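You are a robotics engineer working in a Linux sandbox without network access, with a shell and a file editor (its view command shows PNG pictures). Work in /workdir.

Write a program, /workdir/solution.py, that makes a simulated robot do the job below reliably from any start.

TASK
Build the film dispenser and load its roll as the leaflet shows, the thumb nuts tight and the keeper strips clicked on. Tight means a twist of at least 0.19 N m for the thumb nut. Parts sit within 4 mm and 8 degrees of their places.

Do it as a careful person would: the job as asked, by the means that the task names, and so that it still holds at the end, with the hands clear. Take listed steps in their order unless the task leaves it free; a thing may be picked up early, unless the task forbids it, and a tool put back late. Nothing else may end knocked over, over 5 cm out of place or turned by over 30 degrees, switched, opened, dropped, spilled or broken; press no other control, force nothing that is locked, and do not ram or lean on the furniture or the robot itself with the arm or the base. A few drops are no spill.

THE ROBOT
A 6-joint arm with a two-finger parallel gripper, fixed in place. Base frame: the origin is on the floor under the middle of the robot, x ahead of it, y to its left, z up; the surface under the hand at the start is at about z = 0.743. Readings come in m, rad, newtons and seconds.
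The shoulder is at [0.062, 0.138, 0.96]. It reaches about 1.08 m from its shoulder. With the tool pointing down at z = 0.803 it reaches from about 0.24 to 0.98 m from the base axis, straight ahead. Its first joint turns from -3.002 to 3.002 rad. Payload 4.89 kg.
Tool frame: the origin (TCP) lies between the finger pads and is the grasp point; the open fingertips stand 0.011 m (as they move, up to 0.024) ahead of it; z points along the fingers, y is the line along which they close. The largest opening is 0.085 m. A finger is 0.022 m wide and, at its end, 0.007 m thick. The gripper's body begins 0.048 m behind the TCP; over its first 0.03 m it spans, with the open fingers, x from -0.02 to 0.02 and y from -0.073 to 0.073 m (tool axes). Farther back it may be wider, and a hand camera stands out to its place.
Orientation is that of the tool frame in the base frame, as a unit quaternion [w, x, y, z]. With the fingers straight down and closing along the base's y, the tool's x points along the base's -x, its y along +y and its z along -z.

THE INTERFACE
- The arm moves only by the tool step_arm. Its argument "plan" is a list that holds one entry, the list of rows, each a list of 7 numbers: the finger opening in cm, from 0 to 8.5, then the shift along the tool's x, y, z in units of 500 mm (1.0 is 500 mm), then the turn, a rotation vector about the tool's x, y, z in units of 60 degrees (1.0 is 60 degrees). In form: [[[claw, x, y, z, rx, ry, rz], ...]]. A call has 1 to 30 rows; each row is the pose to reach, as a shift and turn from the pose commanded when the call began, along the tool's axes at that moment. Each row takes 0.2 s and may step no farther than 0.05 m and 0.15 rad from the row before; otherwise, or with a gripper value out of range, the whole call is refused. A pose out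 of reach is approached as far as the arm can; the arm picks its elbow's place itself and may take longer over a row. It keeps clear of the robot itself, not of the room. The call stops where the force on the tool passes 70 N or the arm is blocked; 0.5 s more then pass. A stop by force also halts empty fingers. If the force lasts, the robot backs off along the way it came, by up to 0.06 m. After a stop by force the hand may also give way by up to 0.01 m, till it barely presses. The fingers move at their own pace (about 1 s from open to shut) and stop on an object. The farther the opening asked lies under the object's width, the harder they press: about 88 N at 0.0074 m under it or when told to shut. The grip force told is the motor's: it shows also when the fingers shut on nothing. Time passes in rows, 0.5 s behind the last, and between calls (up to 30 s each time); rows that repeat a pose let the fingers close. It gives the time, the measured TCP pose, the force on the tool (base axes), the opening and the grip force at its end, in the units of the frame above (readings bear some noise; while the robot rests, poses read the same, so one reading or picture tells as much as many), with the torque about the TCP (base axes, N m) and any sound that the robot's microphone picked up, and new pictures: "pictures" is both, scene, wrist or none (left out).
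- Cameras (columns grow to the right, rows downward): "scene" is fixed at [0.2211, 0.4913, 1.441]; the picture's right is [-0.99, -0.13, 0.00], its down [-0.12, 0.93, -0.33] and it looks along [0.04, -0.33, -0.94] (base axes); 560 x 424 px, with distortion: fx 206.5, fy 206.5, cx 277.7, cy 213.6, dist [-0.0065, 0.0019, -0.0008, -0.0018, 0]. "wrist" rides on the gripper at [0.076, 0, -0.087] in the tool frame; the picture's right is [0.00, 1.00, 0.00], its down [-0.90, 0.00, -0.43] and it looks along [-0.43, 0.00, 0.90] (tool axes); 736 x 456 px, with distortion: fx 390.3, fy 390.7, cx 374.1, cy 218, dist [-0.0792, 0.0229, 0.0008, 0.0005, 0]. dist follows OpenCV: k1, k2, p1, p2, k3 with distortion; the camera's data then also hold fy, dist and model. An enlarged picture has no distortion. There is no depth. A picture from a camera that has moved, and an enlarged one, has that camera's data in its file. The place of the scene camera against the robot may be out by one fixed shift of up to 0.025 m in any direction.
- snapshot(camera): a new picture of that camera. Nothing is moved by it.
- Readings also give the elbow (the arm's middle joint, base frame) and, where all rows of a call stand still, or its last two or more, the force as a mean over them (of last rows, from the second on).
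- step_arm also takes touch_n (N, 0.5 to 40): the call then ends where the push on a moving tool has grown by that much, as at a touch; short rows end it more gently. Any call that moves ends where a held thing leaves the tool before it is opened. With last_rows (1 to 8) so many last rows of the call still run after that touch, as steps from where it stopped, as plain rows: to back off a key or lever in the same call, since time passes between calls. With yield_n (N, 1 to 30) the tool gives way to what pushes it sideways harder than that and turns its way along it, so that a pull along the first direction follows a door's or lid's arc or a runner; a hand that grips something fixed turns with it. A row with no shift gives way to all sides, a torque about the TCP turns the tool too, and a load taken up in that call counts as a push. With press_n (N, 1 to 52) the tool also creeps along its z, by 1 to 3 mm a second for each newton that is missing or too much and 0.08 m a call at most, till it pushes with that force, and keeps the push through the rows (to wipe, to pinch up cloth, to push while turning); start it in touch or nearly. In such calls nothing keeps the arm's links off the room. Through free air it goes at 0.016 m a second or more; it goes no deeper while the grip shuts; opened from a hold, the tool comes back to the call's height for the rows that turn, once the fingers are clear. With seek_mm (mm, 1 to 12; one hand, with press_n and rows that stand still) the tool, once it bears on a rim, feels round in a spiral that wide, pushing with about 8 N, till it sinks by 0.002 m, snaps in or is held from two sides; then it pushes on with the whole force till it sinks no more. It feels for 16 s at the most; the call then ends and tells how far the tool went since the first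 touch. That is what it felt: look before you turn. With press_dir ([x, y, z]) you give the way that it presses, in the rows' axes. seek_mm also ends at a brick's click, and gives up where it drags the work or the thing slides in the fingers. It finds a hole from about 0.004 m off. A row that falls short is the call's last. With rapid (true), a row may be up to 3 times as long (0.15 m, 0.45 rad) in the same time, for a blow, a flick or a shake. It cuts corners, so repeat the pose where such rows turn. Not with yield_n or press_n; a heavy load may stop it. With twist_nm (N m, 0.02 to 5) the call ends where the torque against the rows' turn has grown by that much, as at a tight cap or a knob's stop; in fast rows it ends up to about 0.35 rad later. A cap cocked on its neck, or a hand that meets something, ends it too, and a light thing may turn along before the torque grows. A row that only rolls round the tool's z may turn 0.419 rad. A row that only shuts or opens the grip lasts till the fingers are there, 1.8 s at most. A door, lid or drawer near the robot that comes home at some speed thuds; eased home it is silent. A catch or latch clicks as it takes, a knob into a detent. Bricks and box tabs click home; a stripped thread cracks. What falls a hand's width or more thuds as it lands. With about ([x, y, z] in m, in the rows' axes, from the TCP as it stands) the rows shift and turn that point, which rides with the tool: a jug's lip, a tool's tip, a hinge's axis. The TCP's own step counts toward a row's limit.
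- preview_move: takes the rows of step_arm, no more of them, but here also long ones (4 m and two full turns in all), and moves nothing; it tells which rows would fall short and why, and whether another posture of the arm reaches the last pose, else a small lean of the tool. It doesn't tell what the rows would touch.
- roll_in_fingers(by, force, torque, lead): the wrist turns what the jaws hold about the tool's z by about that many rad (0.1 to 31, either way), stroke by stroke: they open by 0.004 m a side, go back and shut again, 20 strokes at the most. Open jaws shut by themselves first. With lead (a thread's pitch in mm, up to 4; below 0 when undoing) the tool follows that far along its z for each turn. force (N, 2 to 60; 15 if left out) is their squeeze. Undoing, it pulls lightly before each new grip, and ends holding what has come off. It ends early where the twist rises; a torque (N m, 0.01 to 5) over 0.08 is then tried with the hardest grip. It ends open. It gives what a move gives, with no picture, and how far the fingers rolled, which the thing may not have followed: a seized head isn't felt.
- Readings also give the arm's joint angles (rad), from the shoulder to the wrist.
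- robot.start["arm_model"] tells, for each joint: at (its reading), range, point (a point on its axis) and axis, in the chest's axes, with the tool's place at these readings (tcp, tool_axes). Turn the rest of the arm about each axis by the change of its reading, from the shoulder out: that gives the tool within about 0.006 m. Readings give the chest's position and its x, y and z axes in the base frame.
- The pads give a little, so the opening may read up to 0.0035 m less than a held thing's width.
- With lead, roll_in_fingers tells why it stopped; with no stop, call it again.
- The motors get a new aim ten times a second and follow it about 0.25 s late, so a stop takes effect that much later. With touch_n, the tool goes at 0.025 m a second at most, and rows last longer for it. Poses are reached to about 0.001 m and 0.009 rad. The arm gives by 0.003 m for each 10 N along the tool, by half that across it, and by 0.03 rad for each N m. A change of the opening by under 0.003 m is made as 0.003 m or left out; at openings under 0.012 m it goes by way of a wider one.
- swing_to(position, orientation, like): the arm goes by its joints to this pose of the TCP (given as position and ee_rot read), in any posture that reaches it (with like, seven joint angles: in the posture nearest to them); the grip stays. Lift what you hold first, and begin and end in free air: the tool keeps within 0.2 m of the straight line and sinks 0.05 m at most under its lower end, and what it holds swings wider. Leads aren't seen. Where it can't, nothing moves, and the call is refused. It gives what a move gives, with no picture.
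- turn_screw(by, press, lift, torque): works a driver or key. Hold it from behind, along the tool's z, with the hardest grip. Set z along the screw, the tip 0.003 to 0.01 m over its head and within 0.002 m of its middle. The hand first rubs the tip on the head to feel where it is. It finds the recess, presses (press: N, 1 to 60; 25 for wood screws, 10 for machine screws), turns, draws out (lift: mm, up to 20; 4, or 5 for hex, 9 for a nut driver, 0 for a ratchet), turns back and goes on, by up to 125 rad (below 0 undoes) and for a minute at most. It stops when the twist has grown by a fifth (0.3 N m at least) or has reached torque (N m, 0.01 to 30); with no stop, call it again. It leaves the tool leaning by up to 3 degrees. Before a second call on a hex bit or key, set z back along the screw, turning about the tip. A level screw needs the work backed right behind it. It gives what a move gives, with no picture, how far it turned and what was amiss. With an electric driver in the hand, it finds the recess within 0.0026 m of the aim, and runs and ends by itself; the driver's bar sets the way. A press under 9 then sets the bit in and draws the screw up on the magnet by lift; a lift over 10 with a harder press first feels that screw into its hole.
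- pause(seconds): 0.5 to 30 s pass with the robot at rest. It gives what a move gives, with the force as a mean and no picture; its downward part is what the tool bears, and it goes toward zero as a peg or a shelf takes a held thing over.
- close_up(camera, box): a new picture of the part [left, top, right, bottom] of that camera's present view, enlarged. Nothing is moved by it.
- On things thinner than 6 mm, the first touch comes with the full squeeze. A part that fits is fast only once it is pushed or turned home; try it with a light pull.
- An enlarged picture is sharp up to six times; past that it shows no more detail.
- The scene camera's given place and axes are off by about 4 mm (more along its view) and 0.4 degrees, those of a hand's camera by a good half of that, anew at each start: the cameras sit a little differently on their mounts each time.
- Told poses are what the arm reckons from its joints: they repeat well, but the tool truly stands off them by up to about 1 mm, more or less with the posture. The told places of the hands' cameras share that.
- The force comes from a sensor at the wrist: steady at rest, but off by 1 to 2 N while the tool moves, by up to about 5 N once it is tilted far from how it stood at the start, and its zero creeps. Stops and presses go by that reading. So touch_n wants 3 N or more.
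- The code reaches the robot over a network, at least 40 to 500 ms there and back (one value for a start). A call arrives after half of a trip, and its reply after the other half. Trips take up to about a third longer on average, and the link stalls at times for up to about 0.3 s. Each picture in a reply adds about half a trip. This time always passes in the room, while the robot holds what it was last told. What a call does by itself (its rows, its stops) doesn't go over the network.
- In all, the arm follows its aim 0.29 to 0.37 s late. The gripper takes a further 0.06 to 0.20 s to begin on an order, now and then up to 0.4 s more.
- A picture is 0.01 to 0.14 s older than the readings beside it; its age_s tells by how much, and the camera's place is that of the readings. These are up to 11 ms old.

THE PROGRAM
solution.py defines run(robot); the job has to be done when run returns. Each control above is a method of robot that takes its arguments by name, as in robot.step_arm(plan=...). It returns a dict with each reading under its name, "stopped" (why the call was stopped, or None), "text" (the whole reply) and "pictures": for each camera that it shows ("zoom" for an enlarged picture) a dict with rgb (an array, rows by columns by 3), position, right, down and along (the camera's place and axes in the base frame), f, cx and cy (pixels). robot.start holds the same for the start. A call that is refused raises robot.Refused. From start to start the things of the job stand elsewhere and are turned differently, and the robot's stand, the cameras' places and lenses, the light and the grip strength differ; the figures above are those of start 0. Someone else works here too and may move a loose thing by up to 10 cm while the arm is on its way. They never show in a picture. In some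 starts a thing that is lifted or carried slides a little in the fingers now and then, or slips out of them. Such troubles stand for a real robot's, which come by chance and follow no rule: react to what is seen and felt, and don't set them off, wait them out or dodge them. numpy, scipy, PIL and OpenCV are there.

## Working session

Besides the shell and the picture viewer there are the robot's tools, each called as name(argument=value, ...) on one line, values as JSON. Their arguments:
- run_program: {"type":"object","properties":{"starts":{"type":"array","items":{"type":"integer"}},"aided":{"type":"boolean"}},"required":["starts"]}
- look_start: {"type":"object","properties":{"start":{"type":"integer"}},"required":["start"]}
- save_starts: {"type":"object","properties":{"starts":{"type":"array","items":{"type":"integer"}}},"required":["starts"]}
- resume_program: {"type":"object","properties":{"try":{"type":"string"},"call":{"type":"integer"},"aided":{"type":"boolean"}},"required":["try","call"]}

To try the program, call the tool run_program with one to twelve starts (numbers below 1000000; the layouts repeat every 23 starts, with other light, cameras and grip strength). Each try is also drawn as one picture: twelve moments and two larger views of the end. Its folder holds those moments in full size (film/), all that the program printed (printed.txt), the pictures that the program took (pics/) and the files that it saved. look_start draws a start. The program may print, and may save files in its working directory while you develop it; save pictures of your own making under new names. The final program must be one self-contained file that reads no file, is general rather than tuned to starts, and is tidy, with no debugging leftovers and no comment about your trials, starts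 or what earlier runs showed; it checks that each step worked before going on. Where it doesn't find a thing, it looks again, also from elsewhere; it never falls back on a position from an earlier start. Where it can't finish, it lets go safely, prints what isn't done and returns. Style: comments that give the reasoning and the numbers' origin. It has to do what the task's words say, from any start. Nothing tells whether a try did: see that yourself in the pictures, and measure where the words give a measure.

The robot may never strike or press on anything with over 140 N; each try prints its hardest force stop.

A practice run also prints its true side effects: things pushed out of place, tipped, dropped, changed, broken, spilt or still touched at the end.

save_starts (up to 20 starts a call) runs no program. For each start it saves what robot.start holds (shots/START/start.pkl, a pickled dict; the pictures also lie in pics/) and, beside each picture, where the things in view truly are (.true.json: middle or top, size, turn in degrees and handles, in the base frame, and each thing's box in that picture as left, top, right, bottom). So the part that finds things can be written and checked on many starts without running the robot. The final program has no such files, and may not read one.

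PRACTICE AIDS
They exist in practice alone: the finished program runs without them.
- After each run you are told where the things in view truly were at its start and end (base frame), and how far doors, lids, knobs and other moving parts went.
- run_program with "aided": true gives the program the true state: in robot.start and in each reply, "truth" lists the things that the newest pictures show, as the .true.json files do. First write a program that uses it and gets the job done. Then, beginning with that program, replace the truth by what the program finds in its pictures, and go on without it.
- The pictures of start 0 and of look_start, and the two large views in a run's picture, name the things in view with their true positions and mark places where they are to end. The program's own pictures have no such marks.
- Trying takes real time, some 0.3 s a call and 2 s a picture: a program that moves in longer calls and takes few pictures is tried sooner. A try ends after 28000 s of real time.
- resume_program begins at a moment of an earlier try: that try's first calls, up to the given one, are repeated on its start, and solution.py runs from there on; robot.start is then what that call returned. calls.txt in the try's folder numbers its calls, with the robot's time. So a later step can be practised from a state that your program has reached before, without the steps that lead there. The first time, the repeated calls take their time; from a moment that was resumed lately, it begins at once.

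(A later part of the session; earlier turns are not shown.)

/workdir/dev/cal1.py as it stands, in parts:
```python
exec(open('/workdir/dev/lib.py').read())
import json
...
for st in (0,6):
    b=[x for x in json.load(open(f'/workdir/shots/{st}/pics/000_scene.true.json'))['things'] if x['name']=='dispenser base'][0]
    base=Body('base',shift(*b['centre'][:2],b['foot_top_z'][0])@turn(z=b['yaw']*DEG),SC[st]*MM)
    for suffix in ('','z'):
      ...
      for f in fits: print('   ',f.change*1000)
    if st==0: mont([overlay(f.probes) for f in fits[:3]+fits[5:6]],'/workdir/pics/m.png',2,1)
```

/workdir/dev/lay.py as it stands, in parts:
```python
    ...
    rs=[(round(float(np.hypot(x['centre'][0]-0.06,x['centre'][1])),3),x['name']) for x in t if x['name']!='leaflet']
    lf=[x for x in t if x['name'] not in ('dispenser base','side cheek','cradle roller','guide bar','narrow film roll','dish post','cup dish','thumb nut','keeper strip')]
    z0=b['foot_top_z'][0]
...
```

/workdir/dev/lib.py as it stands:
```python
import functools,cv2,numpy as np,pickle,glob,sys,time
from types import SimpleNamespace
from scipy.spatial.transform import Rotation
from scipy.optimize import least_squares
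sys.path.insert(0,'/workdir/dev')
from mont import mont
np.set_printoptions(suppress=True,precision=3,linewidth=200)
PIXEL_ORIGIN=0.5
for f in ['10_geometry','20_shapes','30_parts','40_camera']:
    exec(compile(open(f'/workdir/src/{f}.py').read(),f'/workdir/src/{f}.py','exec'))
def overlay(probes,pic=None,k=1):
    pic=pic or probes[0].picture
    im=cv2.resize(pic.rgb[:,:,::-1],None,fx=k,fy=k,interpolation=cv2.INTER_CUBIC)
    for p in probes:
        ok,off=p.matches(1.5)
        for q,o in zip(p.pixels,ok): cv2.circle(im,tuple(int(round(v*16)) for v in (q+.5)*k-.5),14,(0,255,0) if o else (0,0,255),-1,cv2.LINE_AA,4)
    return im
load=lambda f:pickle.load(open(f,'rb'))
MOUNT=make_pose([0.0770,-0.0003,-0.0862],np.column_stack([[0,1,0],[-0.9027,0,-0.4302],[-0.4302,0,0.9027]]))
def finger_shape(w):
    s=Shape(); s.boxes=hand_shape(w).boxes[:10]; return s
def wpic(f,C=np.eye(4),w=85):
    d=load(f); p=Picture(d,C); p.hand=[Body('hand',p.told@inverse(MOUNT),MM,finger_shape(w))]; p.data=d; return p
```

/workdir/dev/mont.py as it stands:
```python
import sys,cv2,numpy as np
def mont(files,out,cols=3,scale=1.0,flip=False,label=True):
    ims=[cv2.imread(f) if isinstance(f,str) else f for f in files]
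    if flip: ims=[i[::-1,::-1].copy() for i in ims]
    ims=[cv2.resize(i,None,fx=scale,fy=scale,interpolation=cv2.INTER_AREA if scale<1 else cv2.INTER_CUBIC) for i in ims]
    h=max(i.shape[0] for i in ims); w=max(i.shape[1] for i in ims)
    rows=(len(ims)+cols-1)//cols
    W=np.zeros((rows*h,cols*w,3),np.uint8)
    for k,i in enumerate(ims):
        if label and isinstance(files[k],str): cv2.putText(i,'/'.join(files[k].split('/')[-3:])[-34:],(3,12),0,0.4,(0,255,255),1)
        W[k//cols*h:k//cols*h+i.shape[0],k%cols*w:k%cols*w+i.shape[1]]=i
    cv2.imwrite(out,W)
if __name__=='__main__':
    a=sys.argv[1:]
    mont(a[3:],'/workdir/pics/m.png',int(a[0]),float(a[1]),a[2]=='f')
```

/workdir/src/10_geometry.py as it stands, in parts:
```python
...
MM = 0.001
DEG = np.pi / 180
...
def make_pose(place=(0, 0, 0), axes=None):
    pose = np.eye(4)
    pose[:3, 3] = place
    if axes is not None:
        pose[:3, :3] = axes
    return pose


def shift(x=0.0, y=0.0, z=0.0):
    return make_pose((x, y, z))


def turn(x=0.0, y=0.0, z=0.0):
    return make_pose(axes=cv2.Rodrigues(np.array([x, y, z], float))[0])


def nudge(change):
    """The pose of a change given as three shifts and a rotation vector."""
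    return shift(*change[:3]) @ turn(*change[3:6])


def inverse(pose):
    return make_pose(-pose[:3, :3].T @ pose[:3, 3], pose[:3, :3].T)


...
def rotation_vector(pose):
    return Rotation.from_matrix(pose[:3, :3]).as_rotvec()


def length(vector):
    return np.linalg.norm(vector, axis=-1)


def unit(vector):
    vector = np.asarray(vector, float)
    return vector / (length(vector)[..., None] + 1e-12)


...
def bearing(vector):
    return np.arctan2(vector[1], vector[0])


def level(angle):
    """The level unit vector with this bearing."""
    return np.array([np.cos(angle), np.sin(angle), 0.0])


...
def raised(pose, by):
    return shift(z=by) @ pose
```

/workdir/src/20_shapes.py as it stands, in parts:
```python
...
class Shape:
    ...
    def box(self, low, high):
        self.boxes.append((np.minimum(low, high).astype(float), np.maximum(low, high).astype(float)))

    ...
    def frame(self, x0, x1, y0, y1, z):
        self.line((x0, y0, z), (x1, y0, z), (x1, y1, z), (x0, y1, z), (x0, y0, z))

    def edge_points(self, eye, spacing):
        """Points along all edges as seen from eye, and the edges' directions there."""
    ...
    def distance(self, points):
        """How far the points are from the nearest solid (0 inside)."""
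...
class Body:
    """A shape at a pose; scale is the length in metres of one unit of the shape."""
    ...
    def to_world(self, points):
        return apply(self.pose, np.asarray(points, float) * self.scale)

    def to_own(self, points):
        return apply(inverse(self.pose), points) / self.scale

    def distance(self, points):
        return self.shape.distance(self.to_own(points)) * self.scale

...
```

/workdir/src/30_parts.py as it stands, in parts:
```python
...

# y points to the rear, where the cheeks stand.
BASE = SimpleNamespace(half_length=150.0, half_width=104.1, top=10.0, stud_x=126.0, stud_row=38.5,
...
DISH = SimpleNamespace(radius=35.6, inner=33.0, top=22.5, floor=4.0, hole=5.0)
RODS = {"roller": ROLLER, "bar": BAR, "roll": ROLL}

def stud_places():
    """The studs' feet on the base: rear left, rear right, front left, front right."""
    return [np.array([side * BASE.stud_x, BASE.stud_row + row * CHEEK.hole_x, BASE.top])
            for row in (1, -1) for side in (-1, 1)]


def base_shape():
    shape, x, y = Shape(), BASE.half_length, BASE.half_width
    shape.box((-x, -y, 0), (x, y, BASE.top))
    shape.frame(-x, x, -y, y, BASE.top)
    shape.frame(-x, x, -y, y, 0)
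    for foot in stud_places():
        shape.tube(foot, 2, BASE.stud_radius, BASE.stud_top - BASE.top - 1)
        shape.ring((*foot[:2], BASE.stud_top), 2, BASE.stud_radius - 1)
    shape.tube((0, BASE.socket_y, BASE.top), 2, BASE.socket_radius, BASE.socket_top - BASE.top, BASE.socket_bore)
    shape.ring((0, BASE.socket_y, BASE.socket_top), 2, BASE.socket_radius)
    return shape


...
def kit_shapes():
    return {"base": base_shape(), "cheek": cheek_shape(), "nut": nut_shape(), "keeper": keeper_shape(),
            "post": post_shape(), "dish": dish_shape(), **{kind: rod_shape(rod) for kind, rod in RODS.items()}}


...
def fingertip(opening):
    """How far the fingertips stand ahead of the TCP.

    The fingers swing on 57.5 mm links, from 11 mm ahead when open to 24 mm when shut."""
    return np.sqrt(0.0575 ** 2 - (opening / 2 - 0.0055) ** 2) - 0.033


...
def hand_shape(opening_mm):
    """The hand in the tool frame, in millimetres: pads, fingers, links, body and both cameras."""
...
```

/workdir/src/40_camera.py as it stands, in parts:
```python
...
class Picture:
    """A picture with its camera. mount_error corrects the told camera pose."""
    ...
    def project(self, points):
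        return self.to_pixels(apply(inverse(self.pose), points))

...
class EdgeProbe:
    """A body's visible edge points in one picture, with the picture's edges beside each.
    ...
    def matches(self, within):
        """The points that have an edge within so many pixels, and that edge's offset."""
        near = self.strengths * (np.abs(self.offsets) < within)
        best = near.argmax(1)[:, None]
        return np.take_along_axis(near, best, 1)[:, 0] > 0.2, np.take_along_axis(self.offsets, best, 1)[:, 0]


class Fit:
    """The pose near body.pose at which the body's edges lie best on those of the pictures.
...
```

```bash
cd /workdir; cat > dev/dims.py <<'EOF'
exec(open('/workdir/dev/lib.py').read())
import json
from scipy.linalg import block_diag
TR=json.load(open('/workdir/shots/0/pics/000_scene.true.json'))['things']
C=nudge([*(MOUNT[:3,:3].T@np.array([-4.9,2.05,6.1])*MM),*(np.array([.3,-.07,-.017])*DEG)])
S=0.9952*MM
NAME={'base':'dispenser base','cheek':'side cheek','nut':'thumb nut','keeper':'keeper strip','post':'dish post','dish':'cup dish','roller':'cradle roller','bar':'guide bar','roll':'narrow film roll'}
DIM={'base':BASE,'cheek':CHEEK,'nut':NUT,'keeper':KEEPER,'post':POST,'dish':DISH,**RODS}
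def true_body(kind,t,S):
    z=t['centre'][2] if kind in RODS else t['foot_top_z'][0]
    return Body(kind,shift(*t['centre'][:2],z)@turn(z=(t['yaw']-(90 if kind in('cheek','keeper') else 0))*DEG),S)
def dimfit(kind,files,fixed=(),sd=1.0):
    global SHAPES
    body=true_body(kind,[t for t in TR if t['name']==NAME[kind]][0],S); D=DIM[kind]
    names=[n for n in vars(D) if n not in fixed]; d0=np.array([getattr(D,n) for n in names])
    pics=[wpic(f,C) for f in files]
    body=Fit(body,pics,[.001,.001,.0005,0,0,.01]).body
    offs=np.zeros((len(pics),3)); nd=len(names)
    for blur in (1.0,.8,.6,.5,.4,.3,.3,.25,.25,.2,.2,.2):
        H=np.diag(np.r_[np.full(nd,1/sd**2),[1e6/4]*3,[1e8,1e8,1e3],[1/.0004**2]*(3*len(pics))]); g=np.zeros(len(H))
        g[:nd]=-(np.array([getattr(D,n) for n in names])-d0)/sd**2; g[nd+6:]=-offs.ravel()/.0004**2
        shapes=[]
        for n in names:
            setattr(D,n,getattr(D,n)+1e-7); shapes.append(kit_shapes()[kind]); setattr(D,n,getattr(D,n)-1e-7)
        probes=[]
        for k,pic in enumerate(pics):
            b=Body(kind,body.pose@shift(*offs[k]),S); pr=EdgeProbe(b,pic,(),1,16); probes.append(pr)
            eye=b.to_own(pic.eye); pixel=max(b.distance(pic.eye),0.08)/pic.focal[0]/b.scale; sp=min(5*pixel,4.0)
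            allp=b.shape.edge_points(eye,sp)[0]; idx=[np.argmin(length(allp-p)) for p in pr.points]
            J=np.zeros((len(idx),len(H)))
            for j,sh in enumerate(shapes):
                q=sh.edge_points(eye,sp)[0]
                if len(q)==len(allp): J[:,j]=((pic.project(b.to_world(q[idx]))-pr.pixels)*pr.normals).sum(1)/1e-7
            J[:,nd:nd+6]=pr.rates; J[:,nd+6+3*k:nd+9+3*k]=pr.rates[:,:3]
            bl=max(blur/pixel,0.9); pull=pr.strengths*np.exp(-.5*(pr.offsets/bl)**2); w=pull/(pull.sum(1,keepdims=True)+.15)/bl**2*0.2
            H+=(J.T*w.sum(1))@J; g+=J.T@(w*pr.offsets).sum(1)
        x=np.linalg.solve(H,g)
        for n,v in zip(names,x): setattr(D,n,getattr(D,n)+v)
        SHAPES=kit_shapes(); body=Body(kind,body.pose@nudge(x[nd:nd+6]),S); offs+=x[nd+6:].reshape(-1,3)
    sg=np.sqrt(np.diag(np.linalg.inv(H)))
    print(kind,body.place*1000,', '.join(f'{n}={getattr(D,n):.2f}({s:.2f})' for n,s in zip(names,sg)),'offs',offs.std(0)*1000)
    return probes
R='/workdir/runs/013_start0/'
G=lambda n:sorted(glob.glob(R+n+'[0-9].pkl'))
ims=[]
p=dimfit('base',G('studR')+G('studL')+G('socket')+[f'/workdir/runs/010_start0/b{k}z.pkl' for k in range(10)]); ims+=[overlay([p[2]]),overlay([p[17]])]
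for k in ['cheek','nut','keeper','post','dish','roller','bar','roll']:
    p=dimfit(k,G(k)); ims+=[overlay([p[2]])]+([overlay([p[1]]),overlay([p[5]])] if k=='cheek' else [])
mont(ims,'/workdir/pics/m.png',3,0.9)
EOF
python3 dev/dims.py
```

```text
base [573.397 339.127 746.96 ] half_length=149.77(0.07), half_width=103.85(0.05), top=6.17(0.07), stud_x=126.55(0.07), stud_row=36.69(0.05), stud_radius=2.79(0.01), stud_top=26.55(0.11), socket_y=-68.45(0.06), socket_radius=13.92(0.02), socket_bore=8.60(1.00), socket_top=18.09(0.11) offs [0.273 0.346 0.204]
cheek [458.863 551.222 744.057] half_length=61.55(0.10), half_width=29.86(0.05), foot=4.03(0.08), wall=7.39(0.03), top=42.43(0.11), hole_x=31.77(0.07), hole_y=14.03(0.06), hole_radius=3.43(0.03), roller_slot=19.60(0.04), roller_floor=19.90(0.13), bar_slot=49.50(0.09), bar_floor=25.53(0.13), half_slot=4.29(0.02), chamfer=2.18(0.09) offs [0.161 0.156 0.152]
nut [279.673 695.365 744.069] radius=11.74(0.02), top=16.05(0.35), collar_radius=7.69(0.33), collar=5.18(0.35), bore=3.18(0.03) offs [0.116 0.138 0.109]
keeper [314.275 571.505 743.645] half_length=64.90(0.12), half_width=6.50(0.02), top=11.64(0.08), skirt=5.00(1.00) offs [0.11  0.118 0.061]
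post [388.651 749.36  744.243] radius=8.39(0.02), shoulder=29.08(0.12), pin_radius=4.75(0.03), top=34.80(0.15) offs [0.09  0.091 0.097]
dish [319.001 370.807 743.842] radius=35.50(0.07), inner=32.72(0.07), top=21.61(0.10), floor=5.01(0.10), hole=5.18(0.04) offs [0.116 0.134 0.131]
roller [792.293  83.665 764.188] radius=11.16(0.03), half_body=80.78(0.71), chamfer=0.72(0.71), pin_radius=3.71(0.08), half_length=90.32(0.19) offs [0.087 0.07  0.279]
bar [716.741   7.414 758.769] radius=6.11(0.02), half_body=80.58(0.71), chamfer=0.92(0.71), pin_radius=3.71(0.06), half_length=90.42(0.19) offs [0.059 0.136 0.055]
roll [793.251 375.411 764.155] radius=21.05(0.05), half_body=73.72(0.71), chamfer=0.58(0.71), pin_radius=17.84(0.10), half_length=75.91(0.18) offs [0.079 0.072 0.105]
```

View /workdir/pics/m.png

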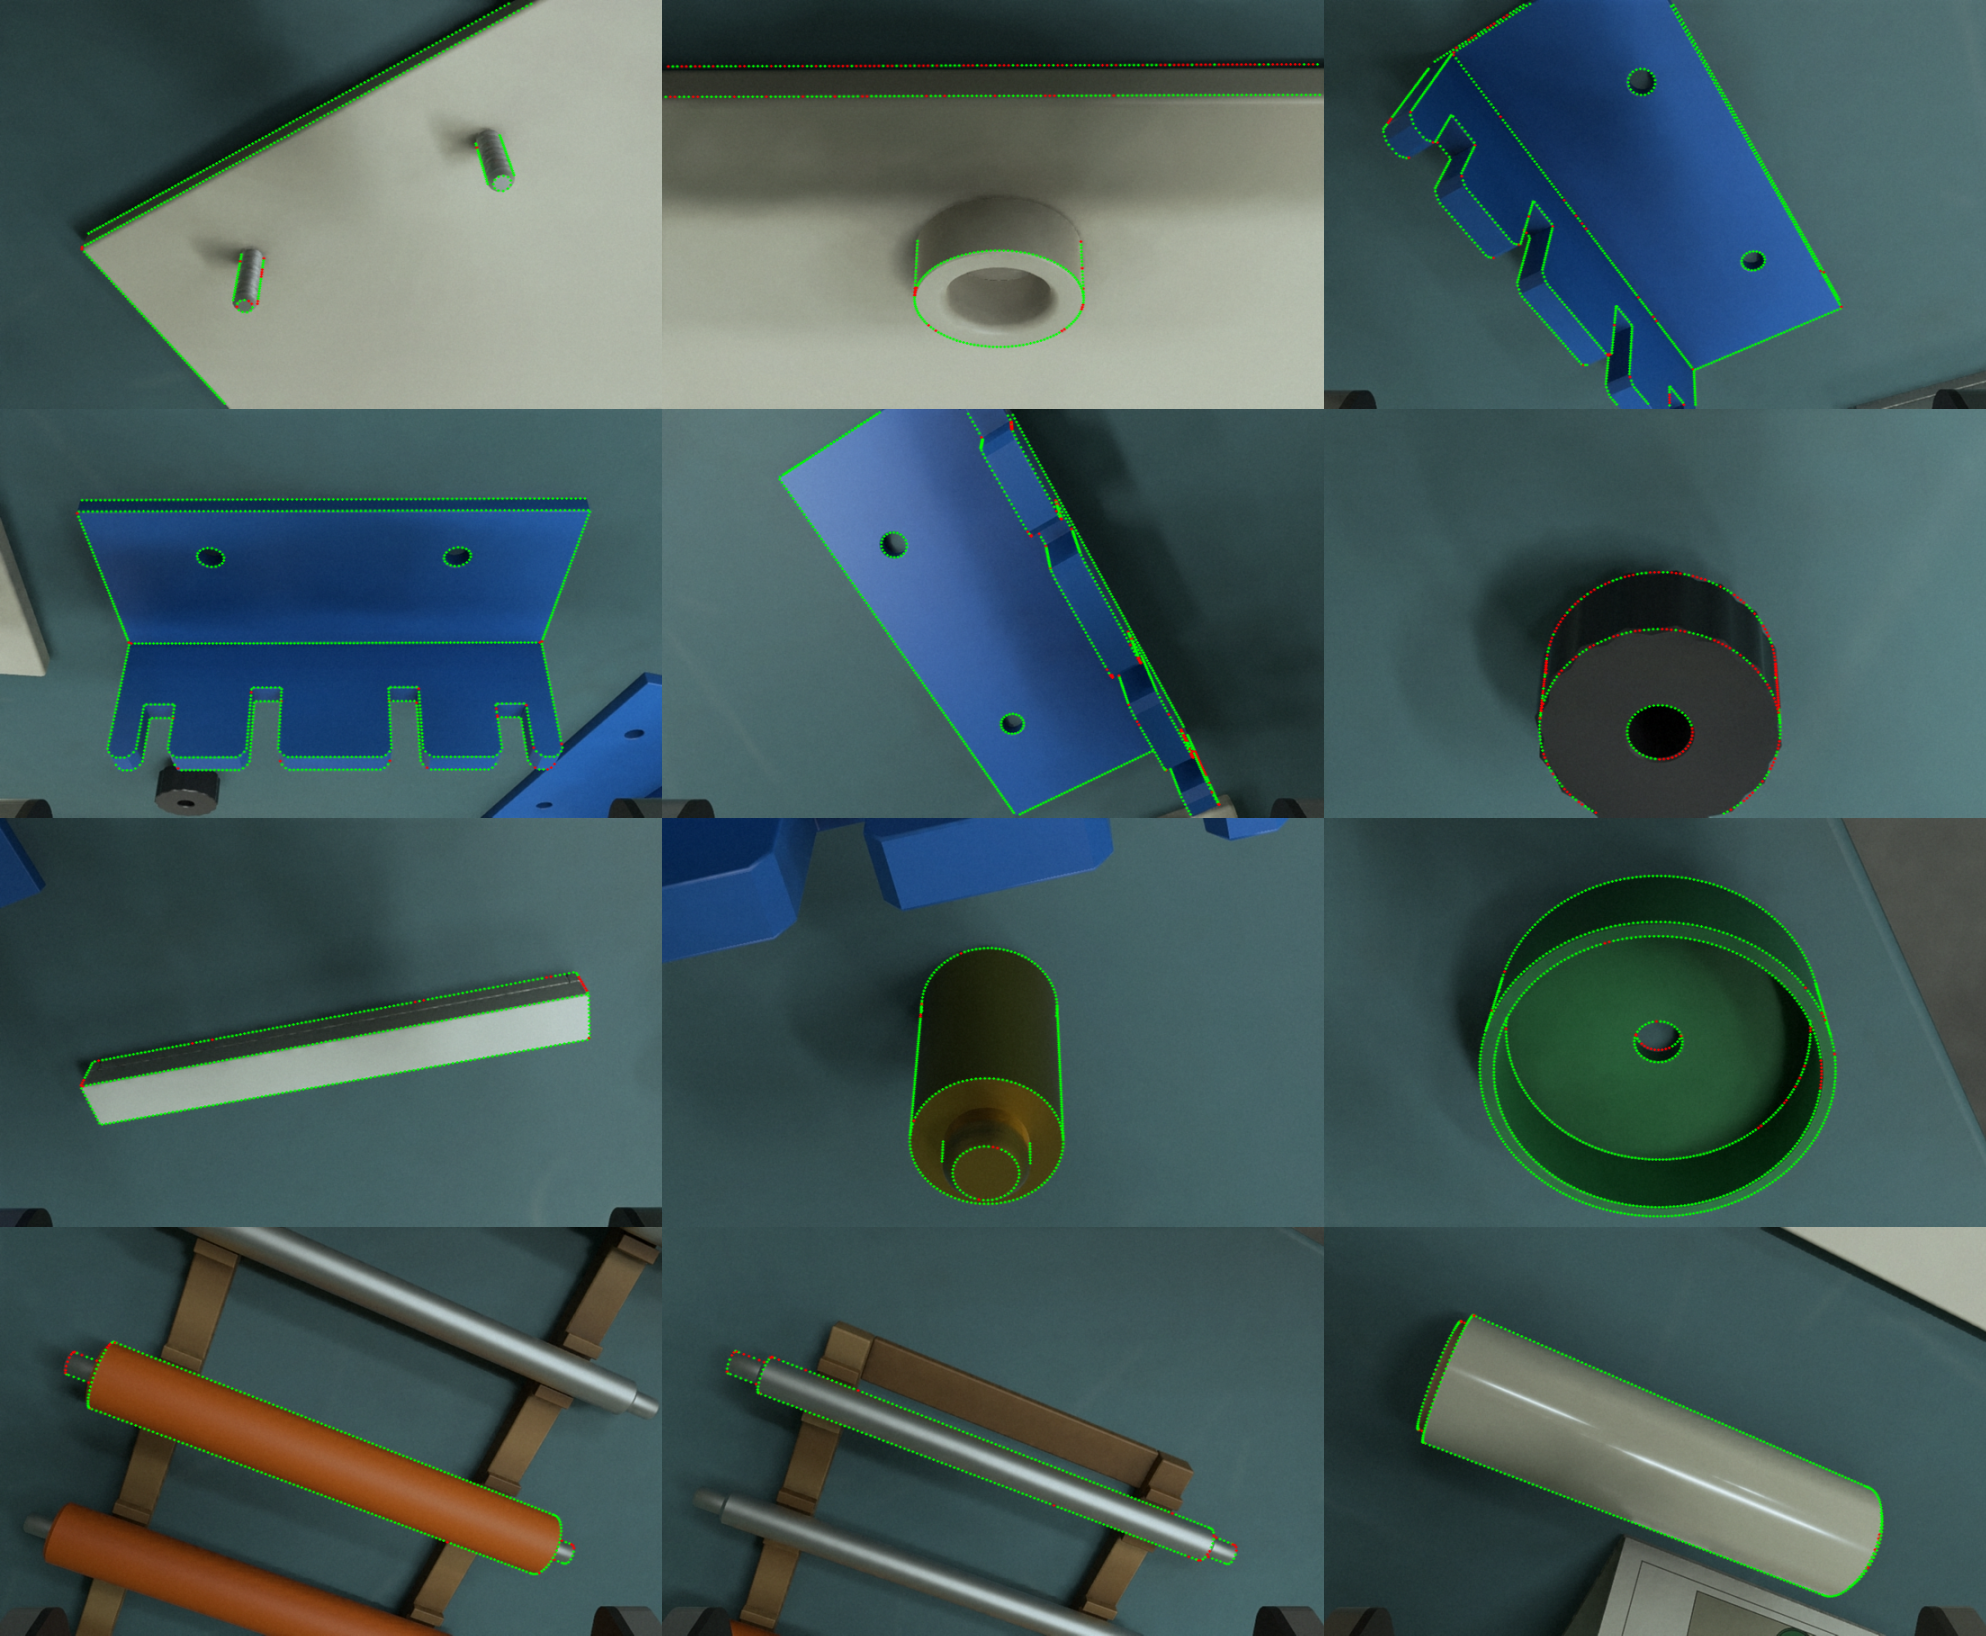

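```bash
cd /workdir; python3 - <<'EOF'
import re
s=open('src/30_parts.py').read()
a=s.index('# y points to the rear'); b=s.index('RODS = {')
s=s[:a]+'''# The plate stands on feet; y points to the rear, where the cheeks go.
BASE = SimpleNamespace(half_length=149.85, half_width=103.9, underside=4.1, top=9.8, stud_x=126.6,
                       stud_row=36.7, stud_radius=2.85, stud_top=30.0, socket_y=-68.45,
                       socket_radius=13.95, socket_bore=8.8, socket_top=21.7)
# The wall stands on the foot's edge at -y. Each slot has a place along x and a floor.
CHEEK = SimpleNamespace(half_length=61.7, half_width=29.93, foot=4.2, wall=7.42, top=42.8, hole_x=31.75,
                        hole_y=14.05, hole_radius=3.43, roller_slot=19.65, roller_floor=20.2,
                        bar_slot=49.6, bar_floor=25.8, half_slot=4.3, chamfer=2.2)
NUT = SimpleNamespace(radius=11.8, top=16.7, collar_radius=7.5, collar=5.4, bore=3.2)
ROLLER = SimpleNamespace(radius=11.1, half_body=81.1, chamfer=1.1, pin_radius=3.8, half_length=90.6)
BAR = SimpleNamespace(radius=6.05, half_body=81.1, chamfer=1.3, pin_radius=3.8, half_length=90.6)
# The film roll's "pins" are the ends of its card core.
ROLL = SimpleNamespace(radius=21.0, half_body=73.7, chamfer=0.5, pin_radius=17.85, half_length=75.95)
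KEEPER = SimpleNamespace(half_length=65.05, half_width=6.5, top=11.9, skirt=5.0)
POST = SimpleNamespace(radius=8.4, shoulder=29.6, pin_radius=4.75, top=35.5)
DISH = SimpleNamespace(radius=35.55, inner=32.75, top=22.1, floor=5.4, hole=5.2)
'''+s[b:]
s=s.replace("shape.box((-x, -y, 0), (x, y, BASE.top))","shape.box((-x, -y, BASE.underside), (x, y, BASE.top))").replace("    shape.frame(-x, x, -y, y, BASE.top)\n    shape.frame(-x, x, -y, y, 0)","    shape.frame(-x, x, -y, y, BASE.top)\n    shape.frame(-x, x, -y, y, BASE.underside)")
open('src/30_parts.py','w').write(s)
EOF
python3 dev/cal1.py
cat > src/00_head.py <<'EOF'
"""Builds the film dispenser as its leaflet shows and loads the roll."""

import functools
import itertools
from types import SimpleNamespace

import cv2
import numpy as np
from scipy.optimize import least_squares
from scipy.spatial.transform import Rotation

PIXEL_ORIGIN = 0.5


EOF
cat > src/50_arm.py <<'EOF'
# --------------------------------------------------------------------------
# The arm.
# --------------------------------------------------------------------------

WIDE_OPEN = 0.085
ROW_TIME = 0.2
MAX_ROLL = 2.85  # of the last joint, which ends at 2.96 rad


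class Setback(Exception):
    """A step didn't work out; the caller may look again and retry."""


class Arm:
    """Moves the tool between poses and keeps track of the commanded one, to which rows refer."""

    def __init__(self, robot):
        self.robot = robot
        model = robot.start["arm_model"]
        points, axes = np.array(model["point"]), np.array(model["axis"])
        self.shoulder = points[0] + robot.start["chest position"]
        self.full_stretch = sum(length(np.cross(points[b] - points[a], axes[1])) for a, b in ((1, 3), (3, 4)))
        self.side_offset = (points[5] - points[0]) @ axes[1]
        self.wrist_link = abs((points[6] - points[5]) @ axes[5])
        self.hand_link = (model["tcp"] - points[5]) @ axes[6]
        self.opening = min(robot.start["width"], WIDE_OPEN)
        self.force_zero = np.zeros(3)
        self.note(robot.start)
        self.commanded = self.pose

    def note(self, reply):
        w, x, y, z = reply["ee_rot"]
        self.pose = make_pose(reply["position"], Rotation.from_quat([x, y, z, w]).as_matrix())
        self.force = np.array(reply.get("mean force", reply["force"])) - self.force_zero
        self.width, self.reply = reply["width"], reply
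        return reply

    @property
    def place(self):
        return self.pose[:3, 3]

    def outward(self, place):
        return unit((place - self.shoulder) * (1, 1, 0))

    def radius(self, place):
        return length((place - self.shoulder)[..., :2])

    def _wrist(self, place, pointing):
        """The tool's x axis with the last joint at zero, and the span from shoulder to wrist."""
        knuckle = place - self.hand_link * pointing - self.shoulder
        swing = bearing(knuckle) - np.arcsin(min(self.side_offset / length(knuckle[:2]), 1))
        zero = unit(np.cross(level(swing + np.pi / 2), pointing))
        wrist = knuckle + self.wrist_link * zero
        return zero, np.hypot(wrist @ level(swing), wrist[2])

    def pose_with(self, place, pointing, roll):
        zero = self._wrist(place, pointing)[0]
        return make_pose(place, np.column_stack([zero, np.cross(pointing, zero), pointing])) @ turn(z=roll)

    def roll_of(self, pose):
        zero = self._wrist(pose[:3, 3], pose[:3, 2])[0]
        return np.arctan2(-zero @ pose[:3, 1], zero @ pose[:3, 0])

    def reaches(self, pose, spare=0.003):
        span = self._wrist(pose[:3, 3], pose[:3, 2])[1]
        return 0.2 < span < self.full_stretch - spare and abs(self.roll_of(pose)) < MAX_ROLL

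    def between(self, start, goal, shares):
        """Poses on the straight way; the last joint turns evenly, so it never meets its ends."""
        first, last = self.roll_of(start), self.roll_of(goal)
        return [self.pose_with((1 - s) * start[:3, 3] + s * goal[:3, 3],
                               unit((1 - s) * start[:3, 2] + s * goal[:3, 2]), (1 - s) * first + s * last)
                for s in shares]

    def way(self, start, goal, speed):
        """Rows from start to goal, each within the limits of 0.05 m and 0.15 rad."""
        count = int(np.ceil(length(goal[:3, 3] - start[:3, 3]) / min(speed * ROW_TIME, 0.048))) or 1
        while True:
            poses = self.between(start, goal, np.arange(count + 1) / count)
            worst = max(length(rotation_vector(inverse(a) @ b)) for a, b in zip(poses, poses[1:]))
            if worst < 0.14:
                return poses[1:]
            count = int(count * worst / 0.14) + 1

    def rows(self, poses, openings=None, **options):
        """One step_arm call through these poses."""
        openings = openings or [self.opening] * len(poses)
        steps = [inverse(self.commanded) @ pose for pose in poses]
        # Rows are carried out to 0.1 mm; rounding them here keeps the bookkeeping exact.
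        steps = [np.concatenate([step[:3, 3], rotation_vector(step)]).round(4) for step in steps]
        plan = [[100 * float(opening), *(step[:3] / 0.5).tolist(), *(step[3:] / (60 * DEG)).tolist()]
                for opening, step in zip(openings, steps)]
        reply = self.note(self.robot.step_arm(plan=[plan], **options))
        self.opening = openings[-1]
        self.commanded = self.commanded @ nudge(steps[-1])
        self.reconcile()
        return reply

    def reconcile(self):
        """Takes the commanded pose from the readings where a stop or a press has changed it.

        The arm gives by 0.3 mm per newton along the tool and half that across it. Differences
        within its dead band (0.6 mm, 0.007 rad) say nothing."""
        give = self.pose[:3, :3].T @ self.force * (0.15 * MM, 0.15 * MM, 0.3 * MM)
        error = inverse(self.commanded) @ self.pose @ shift(*-give * (length(self.force) > 3))
        moved, turned = error[:3, 3], rotation_vector(error)
        self.commanded = self.commanded @ nudge([*moved * (np.abs(moved) > 0.8 * MM),
                                                 *turned * (np.abs(turned) > 0.008)])

    def move(self, *goals, speed=0.24, rest=0, **options):
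        """Goes through the goals and rests for some rows. Returns why it stopped early, if it did."""
        poses = [self.commanded]
        for goal in goals:
            poses += self.way(poses[-1], goal, speed)
        poses = poses[1:] + poses[-1:] * rest
        while poses:
            # A call has 30 rows, and a rotation vector flips over at half a turn.
            count = sum(1 for _ in itertools.takewhile(
                lambda pose: length(rotation_vector(inverse(self.commanded) @ pose)) < 2.4, poses[:30]))
            stopped = self.rows(poses[:count], **options)["stopped"]
            if stopped:
                return stopped
            poses = poses[count:]
        return None

    def settle(self, goal):
        """Goes to goal as exactly as the dead band allows."""
        self.move(goal, speed=0.05, rest=1)
        for _ in range(3):
            error = goal[:3, 3] - self.place
            if length(error[:2]) < 0.45 * MM:
                break
            self.move(shift(*error[:2]) @ self.commanded, rest=1)

    def set_opening(self, opening):
        self.rows([self.commanded] * 2, [float(np.clip(opening, 0, WIDE_OPEN))] * 2)

    def tare(self):
        """Takes the present force, read at rest in free air, as zero."""
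        self.force_zero, self.force = self.force_zero + self.force, np.zeros(3)

    def hand(self, pose=None, opening=None):
        opening = self.width if opening is None else opening
        return Body("hand", self.pose if pose is None else pose, MM, hand_shape(int(round(opening / MM))))


EOF
cat > dev/exp_common.py <<'EOF'
import pickle,time
np.set_printoptions(suppress=True,precision=2,linewidth=200)
MOUNT=make_pose([0.0770,-0.0003,-0.0862],np.column_stack([[0,1,0],[-0.9027,0,-0.4302],[-0.4302,0,0.9027]]))
C0=nudge([*(MOUNT[:3,:3].T@np.array([-4.9,2.05,6.3])*MM),*(np.array([.3,-.07,-.017])*DEG)])
S=0.9952*MM
NAME={'base':'dispenser base','cheek':'side cheek','nut':'thumb nut','keeper':'keeper strip','post':'dish post','dish':'cup dish','roller':'cradle roller','bar':'guide bar','roll':'narrow film roll'}
def true_body(kind,t,S):
    z=t['centre'][2] if kind in RODS else t['foot_top_z'][0]
    return Body(kind,shift(*t['centre'][:2],z)@turn(z=(t['yaw']-(90 if kind in('cheek','keeper') else 0))*DEG),S)
def finger_shape(w):
    s=Shape(); s.boxes=hand_shape(w).boxes[:10]; return s
def overlay(probes,pic=None,k=1):
    pic=pic or probes[0].picture
    im=cv2.resize(pic.rgb[:,:,::-1],None,fx=k,fy=k,interpolation=cv2.INTER_CUBIC)
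    for p in probes:
        ok,off=p.matches(1.5)
        for q,o in zip(p.pixels,ok): cv2.circle(im,tuple(int(round(v*16)) for v in (q+.5)*k-.5),14,(0,255,0) if o else (0,0,255),-1,cv2.LINE_AA,4)
    return im
DOWN=turn(y=np.pi)
class X:
    def __init__(s,robot):
        s.robot=robot; s.arm=Arm(robot); s.n=0; s.t0=time.time(); s.T=robot.snapshot(camera='scene')['truth']
    def get(s,k): return [true_body(k,t,S) for t in s.T if t['name']==NAME[k]]
    def truth(s,k):
        s.T=s.robot.snapshot(camera='wrist')['truth']; print('   truth',[(t['centre'],t['yaw'],t['tilt']) for t in s.T if t['name']==NAME[k]])
    def pic(s):
        d=s.robot.snapshot(camera='wrist')['pictures']['wrist']
        return Picture(d,C0,[Body('hand',s.arm.pose,MM,finger_shape(int(s.arm.width*1000+1)))])
    def show(s,*fits):
        cv2.imwrite(f'o{s.n:02d}.png',overlay([f.probes[0] for f in fits])); print('   pic',s.n,[(f.body.kind,round(float(f.support),2),(f.change*1000).round(1).tolist()) for f in fits]); s.n+=1
    def say(s,what):
        r=s.arm.reply; extra=[l for l in r['text'].split('\n') if l.split(':')[0] not in ('clock','position','ee_rot','force','moment','width','gripper_force','joint angles','elbow','chest position','chest axes','mean force',"joints allow a turn about the tool's z of")]
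        print(what,r['clock'],round(time.time()-s.t0),s.arm.place*1000,'F',s.arm.force,'M',r['moment'],'w',r['width'],r['gripper_force'],'q6',r['joint angles'][6],extra)
    def best(s,poses): return min(poses,key=lambda p:abs(s.arm.roll_of(p)))
    def go(s,goal,z=0.88,**kw):
        a=s.arm; up=lambda p:raised(p,max(0,z-p[2,3]))
        return a.move(up(a.commanded),up(goal),goal,**kw)
    def pick(s,b,grips,opening,squeeze,width,spread=(.002,.002,.001,0,0,.02)):
        a=s.arm
        g=min(grips,key=lambda g:abs(a.roll_of(b.pose@g)))
        a.opening=WIDE_OPEN
        s.go(raised(b.pose@g,0.05),rest=2)
        f=Fit(b,[s.pic()],spread); s.show(f); b=f.body
        a.opening=opening
        a.move(raised(b.pose@g,0.03),rest=3); a.tare(); a.move(b.pose@g,touch_n=8); a.settle(b.pose@g); s.say('at grasp')
        a.set_opening(width-squeeze); s.say('shut')
        return inverse(a.pose)@b.pose
    def hover(s,kind,grip,base,seats,h,fitted=(),spread=(.001,.0005,.001,.01,.02,.01)):
        a=s.arm
        seat=min(seats,key=lambda q:abs(a.roll_of(base.pose@q@inverse(grip))))
        s.go(raised(base.pose@seat@inverse(grip),h),rest=2); a.tare()
        p=s.pic(); held=Body(kind,a.pose@grip,S)
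        f=Fit(held,[p],spread); fb=Fit(base,[p],[.001,.001,.0004,0,0,.004],[f.body,*fitted]); fs=[Fit(b,[p],[.0005,.0005,.0003,0,0,.004],[f.body,*[o for o in fitted if o is not b]]) for b in fitted]; s.show(f,fb,*[q for q in fs if q.support])
        return inverse(a.pose)@f.body.pose,fb.body,seat,[q.body for q in fs]
def cheek_seat(side): return shift(*np.array([side*(BASE.stud_x-CHEEK.hole_y),BASE.stud_row,BASE.top])*S)@turn(z=-side*np.pi/2)
EOF
cat > dev/mk.sh <<'EOF'
cd /workdir; cat src/00_head.py src/10_geometry.py src/20_shapes.py src/30_parts.py src/40_camera.py src/50_arm.py dev/exp_common.py - > solution.py
EOF
sh dev/mk.sh <<'EOF'
def run(robot):
    x=X(robot); a=x.arm
    base=x.get('base')[0]; fitted=[]
    for side,ch in zip((1,-1),x.get('cheek')):
        z=CHEEK.top*S-0.018+0.024
        grips=[shift(0,(CHEEK.wall/2-CHEEK.half_width)*S,z)@turn(z=0 if side<0 else np.pi)@DOWN]
        grip=x.pick(ch,grips,0.03,0.006,CHEEK.wall*S)
        grip,base,seat,_=x.hover('cheek',grip,base,[cheek_seat(side)],0.03,fitted)
        goal=base.pose@seat@inverse(grip)
        a.settle(raised(goal,0.023)); x.say('above'); print(goal[:3,3]*1000)
        a.move(raised(goal,-0.003),speed=0.01,touch_n=6); x.say('down')
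        if a.place[2]>goal[2,3]+0.002:
            a.rows([a.commanded]*3,press_n=12,seek_mm=3); x.say('seek')
        a.set_opening(0.02); a.move(raised(goal,0.07),rest=2)
        p=x.pic(); b=Body('cheek',base.pose@seat,S); f=Fit(b,[p],[.001,.001,.001,.005,.005,.01]); x.show(f,Fit(base,[p],[.001,.001,.001,.005,.005,.01],[b])); fitted.append(f.body)
    nut=x.get('nut')[1]
    grips=[turn(z=t)@shift(z=0.004+fingertip(0.024))@DOWN for t in np.arange(0,6.28,0.2)]
    grip=x.pick(nut,grips,0.04,0.004,0.024,spread=(.002,.002,.0003,0,0,0))
    seats=[shift(*(stud_places()[2]+[0,0,CHEEK.foot])*S)@turn(z=t) for t in np.arange(0,6.28,0.1)]
    seats=[min(seats,key=lambda q:(q@inverse(grip))[0,0])]
    grip,base,seat,_=x.hover('nut',grip,base,seats,0.04,fitted,spread=(.001,.0005,.0005,.0,.0,0))
    print(inverse(grip)[:3,3]*1000)
    goal=base.pose@seat@inverse(grip)
    a.settle(raised(goal,0.02)); x.say('above'); print(goal[:3,3]*1000)
    a.move(goal,speed=0.01,touch_n=5); x.say('down')
    a.rows([a.commanded]*5,press_n=8); x.say('press')
    x.truth('nut')
EOF
```

```text
0.5086429119110107 [0.964 0.938 0.954 0.866 0.9   0.935 0.926 0.902 0.925 0.932]
rms 0.3260258131434149 scale 0.9968563393932182 place [573.349 339.155 742.971] rot [  0.052  -0.025 -46.813] C(tool) [-4.561  2.126  6.001] [ 0.279 -0.084  0.024]
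0.49868321418762207 [0.958 0.949 0.954 0.869 0.896 0.936 0.924 0.908 0.928 0.937]
rms 0.3229537964200033 scale 0.9968689194123443 place [573.348 339.156 742.984] rot [  0.055  -0.029 -46.805] C(tool) [-4.571  2.139  5.982] [ 0.283 -0.085  0.017]
    [-0.114  0.037 -0.047  0.079  0.034 -0.287]
    [ 0.021  0.046  0.016  0.057 -0.018  0.399]
    [-0.011  0.003  0.016  0.255 -0.014 -0.255]
    [-0.174 -0.172  0.042 -0.065  0.181  0.374]
    [ 0.158  0.008  0.197  0.011  0.039 -0.227]
    [-0.211 -0.092 -0.133 -0.057 -0.04   0.023]
    [ 0.087  0.068 -0.069 -0.09  -0.012  0.511]
    [-0.141 -0.152 -0.092 -0.027 -0.008 -0.011]
    [-0.019  0.111  0.039  0.037  0.02  -0.236]
    [ 0.106  0.063 -0.01  -0.066  0.118 -0.062]
0.5794074535369873 [0.936 0.939 0.95  0.959 0.943 0.985 0.961 0.955 0.973 0.885]
rms 0.3644030784507952 scale 0.9947089108909538 place [573.344 339.141 742.882] rot [  0.064  -0.012 -46.789] C(tool) [-4.673  1.792  6.594] [ 0.244 -0.035  0.013]
0.5290713310241699 [0.939 0.947 0.948 0.953 0.942 0.986 0.956 0.955 0.976 0.902]
rms 0.35719358079038405 scale 0.9948682030322832 place [573.337 339.138 742.914] rot [  0.07   -0.016 -46.787] C(tool) [-4.665  1.796  6.521] [ 0.244 -0.035  0.011]
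    [-0.085  0.192 -0.075 -0.027 -0.008 -0.128]
    [0.026 0.061 0.055 0.075 0.037 0.163]
    [ 0.02   0.035  0.001  0.266 -0.121  0.087]
    [-0.278 -0.153 -0.012  0.007  0.087  0.762]
    [ 0.111  0.002  0.183  0.072 -0.031 -0.437]
    [-0.214 -0.11  -0.118 -0.059 -0.015 -0.159]
    [ 0.082  0.015 -0.142  0.057 -0.086  0.82 ]
    [-0.146 -0.078 -0.069  0.019  0.091 -0.151]
    [-0.016  0.155  0.078  0.004 -0.055 -0.134]
    [ 0.187  0.038 -0.104  0.116 -0.089  0.224]
0.5415308475494385 [0.929 0.946 0.95  0.882 0.917 0.957 0.949 0.888 0.915 0.913]
rms 0.3293277271639925 scale 1.1370611487265405 place [584.442 417.661 732.672] rot [ -0.01   -0.033 -44.564] C(tool) [-1.48   0.437 -1.23 ] [ 0.165  0.13  -0.103]
0.5044605731964111 [0.938 0.942 0.953 0.881 0.921 0.957 0.956 0.888 0.915 0.905]
rms 0.3126402282992163 scale 1.1365114669414873 place [584.438 417.668 732.726] rot [ -0.021  -0.037 -44.551] C(tool) [-1.642  0.347 -1.189] [ 0.184  0.145 -0.109]
    [-0.004 -0.03   0.06   0.006  0.063 -0.158]
    [ 0.001  0.095 -0.158 -0.057 -0.106  0.021]
    [ 0.038 -0.053  0.155  0.205 -0.085 -0.121]
    [ 0.067 -0.017 -0.121 -0.019  0.07   0.294]
    [ 0.016  0.075  0.054  0.142 -0.02  -0.186]
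    [ 0.018  0.022  0.045 -0.091 -0.086  0.168]
    [ 0.009  0.009  0.154  0.045 -0.028  0.541]
    [-0.237 -0.084 -0.121 -0.004  0.032  0.24 ]
    [ 0.01  -0.059 -0.116  0.017 -0.104 -0.169]
    [ 0.016 -0.072 -0.042 -0.13   0.229 -0.011]
0.5486509799957275 [0.93  0.916 0.957 0.931 0.957 0.971 0.957 0.946 0.959 0.894]
rms 0.36825732888307794 scale 1.136356325901118 place [584.419 417.666 732.749] rot [ -0.009  -0.046 -44.574] C(tool) [-1.445  0.515 -1.209] [ 0.126  0.113 -0.078]
0.5055317878723145 [0.94  0.924 0.953 0.93  0.954 0.971 0.96  0.943 0.959 0.888]
rms 0.35782792990278894 scale 1.1358596861834123 place [584.416 417.671 732.738] rot [ -0.015  -0.048 -44.572] C(tool) [-1.51   0.489 -1.075] [ 0.129  0.117 -0.079]
    [-0.005  0.045  0.082 -0.101  0.104 -0.307]
    [ 0.004  0.163 -0.187  0.006 -0.078 -0.072]
    [-0.    -0.132  0.165  0.346 -0.107 -0.089]
    [-0.046 -0.033 -0.259  0.017 -0.057  0.722]
    [-0.008  0.041  0.046  0.31   0.025 -0.412]
    [ 0.082  0.038  0.024 -0.148  0.044  0.006]
    [ 0.008 -0.016  0.158  0.214 -0.021  0.908]
    [-0.134 -0.029 -0.237 -0.03   0.177 -0.006]
    [-0.067  0.01  -0.094  0.007 -0.175 -0.083]
    [ 0.117  0.102 -0.324 -0.113  0.077 -0.39 ]
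```

run_program(starts=[0], aided=true)

```text
start 0: the program ran to its end; ended at 92 s after 48 calls; force stops 0; side effects: fd nut is still touched; picture: runs/014_start0/film.png
truly, at the start (base frame, m): dispenser base middle [0.573, 0.339, 0.758], turned -47.0 degrees; side cheek middle [0.459, 0.551, 0.764], turned -130.0 degrees; side cheek middle [0.445, 0.708, 0.764], turned -57.0 degrees; cradle roller middle [0.792, 0.083, 0.764], turned -45.0 degrees; guide bar middle [0.717, 0.007, 0.759], turned -45.0 degrees; cradle roller middle [0.835, 0.127, 0.764], turned -45.0 degrees; guide bar middle [0.752, 0.043, 0.759], turned -45.0 degrees; narrow film roll middle [0.793, 0.375, 0.764], turned -48.0 degrees; dish post middle [0.388, 0.749, 0.761], turned 160.0 degrees; cup dish middle [0.319, 0.371, 0.754], turned -36.0 degrees; thumb nut middle [0.28, 0.695, 0.751], turned -57.0 degrees; thumb nut middle [0.284, 0.456, 0.751], turned 172.0 degrees; thumb nut middle [0.573, 0.597, 0.751], turned 11.0 degrees; thumb nut middle [0.217, 0.521, 0.751], turned 29.0 degrees; keeper strip middle [0.314, 0.571, 0.749], turned 132.0 degrees; keeper strip middle [0.538, 0.147, 0.749], turned 35.0 degrees
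truly, at the end (base frame, m): dispenser base middle [0.573, 0.339, 0.758], turned -47.0 degrees; side cheek middle [0.676, 0.282, 0.775], turned -47.0 degrees; side cheek middle [0.523, 0.446, 0.775], turned 133.0 degrees; cradle roller middle [0.792, 0.083, 0.764], turned -45.0 degrees; guide bar middle [0.717, 0.007, 0.759], turned -45.0 degrees; cradle roller middle [0.835, 0.127, 0.764], turned -45.0 degrees; guide bar middle [0.752, 0.043, 0.759], turned -45.0 degrees; narrow film roll middle [0.793, 0.375, 0.764], turned -48.0 degrees; dish post middle [0.388, 0.749, 0.761], turned 160.0 degrees; cup dish middle [0.319, 0.371, 0.754], turned -36.0 degrees; thumb nut middle [0.28, 0.695, 0.751], turned -57.0 degrees; thumb nut middle [0.491, 0.435, 0.773], turned 73.0 degrees; thumb nut middle [0.573, 0.597, 0.751], turned 11.0 degrees; thumb nut middle [0.217, 0.521, 0.751], turned 29.0 degrees; keeper strip middle [0.314, 0.571, 0.749], turned 132.0 degrees; keeper strip middle [0.538, 0.147, 0.749], turned 35.0 degrees
]
above 22.6 13 [658.6 301.5 824.6] F [-0.47 -0.29  0.14] M [-0.02, -0.03, 0.01] w 0.0076 87.7 q6 -0.489 []
[658.89 301.25 801.19]
down 26.4 15 [658.9 301.5 802. ] F [ 0.13 -0.59  1.64] M [0.02, 0.03, 0.0] w 0.0076 87.3 q6 -0.489 ["stopped in row 14: the force on the tool changed by as much as was asked; the commanded pose now lies on the row's line, as far along as the tool got"]
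   pic 2 [('cheek', 0.88, [-0.1, -0.3, 0.2, -1.2, -0.2, 3.4]), ('base', 0.94, [0.1, 0.0, -0.3, 0.4, 0.2, 1.9])]
   pic 3 [('cheek', 0.92, [-0.1, -0.2, -0.3, 0.0, 0.0, 5.9])]
at grasp 47.6 24 [430.5 730.6 791.3] F [ 0.11 -0.32  0.08] M [0.01, -0.01, 0.0] w 0.03 0.1 q6 -2.786 []
shut 49.7 26 [430.5 730.6 791.2] F [-0.09 -0.43  0.13] M [-0.01, -0.05, 0.0] w 0.0076 87.6 q6 -2.786 []
   pic 4 [('cheek', 0.9, [0.1, -0.3, 0.4, 3.0, 2.4, 3.8]), ('base', 0.98, [-0.1, 0.6, 0.1, 0.0, 0.0, 0.8]), ('cheek', 0.96, [-0.8, -0.3, 0.2, 0.0, 0.0, -0.8])]
above 59.2 32 [541.4 426.6 824.2] F [-0.31 -0.53 -0.08] M [-0.02, -0.01, 0.0] w 0.0076 87.5 q6 -0.237 []
[541.28 426.49 801.06]
down 63.2 34 [541.1 426.5 801.7] F [-0.81 -0.43  1.02] M [-0.07, -0.05, 0.0] w 0.0076 87.9 q6 -0.237 ["stopped in row 14: the force on the tool changed by as much as was asked; the commanded pose now lies on the row's line, as far along as the tool got"]
   pic 5 [('cheek', 0.84, [-0.1, 0.1, 0.2, -1.3, 0.6, -0.3]), ('base', 0.83, [-0.1, 0.1, -0.1, -0.3, 0.6, 1.1])]
   pic 6 [('nut', 0.93, [-0.1, -0.5, -0.1, 0.0, 0.0, 0.0])]
at grasp 76.4 40 [283.9 456.2 771.1] F [-0.43  0.07  0.42] M [-0.04, -0.02, 0.0] w 0.04 0.8 q6 -0.072 []
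shut 78.3 42 [283.9 456.2 771.1] F [-0.56 -0.17  1.67] M [-0.05, -0.02, 0.0] w 0.0244 32.7 q6 -0.072 []
   pic 7 [('nut', 0.72, [-0.2, -0.4, -0.8, 0.0, 0.0, 0.0]), ('base', 0.95, [0.1, 0.3, -0.2, 0.0, 0.0, 1.5]), ('cheek', 0.66, [-0.0, -0.5, 0.1, 0.0, 0.0, -0.3])]
[ 0.37  0.74 29.03]
above 87.0 48 [490.6 435.4 806.2] F [-0.25 -0.27 -0.19] M [0.0, -0.03, 0.01] w 0.0244 32.8 q6 1.37 []
[490.71 435.06 785.88]
down 89.6 50 [490.8 434.7 792.9] F [ 0.05 -0.37  0.51] M [-0.03, 0.02, 0.02] w 0.0244 32.3 q6 1.368 ["stopped in row 9: the force on the tool changed by as much as was asked; the commanded pose now lies on the row's line, as far along as the tool got"]
press 91.5 51 [490.8 434.7 792.9] F [-1.42 -1.24  7.33] M [-0.06, 0.07, 0.01] w 0.0244 32.5 q6 1.368 []
   truth [([0.28, 0.695, 0.751], -57.0, 0), ([0.491, 0.435, 0.773], 73.0, 0), ([0.573, 0.597, 0.751], 11.0, 0), ([0.217, 0.521, 0.751], 29.0, 0)]
```

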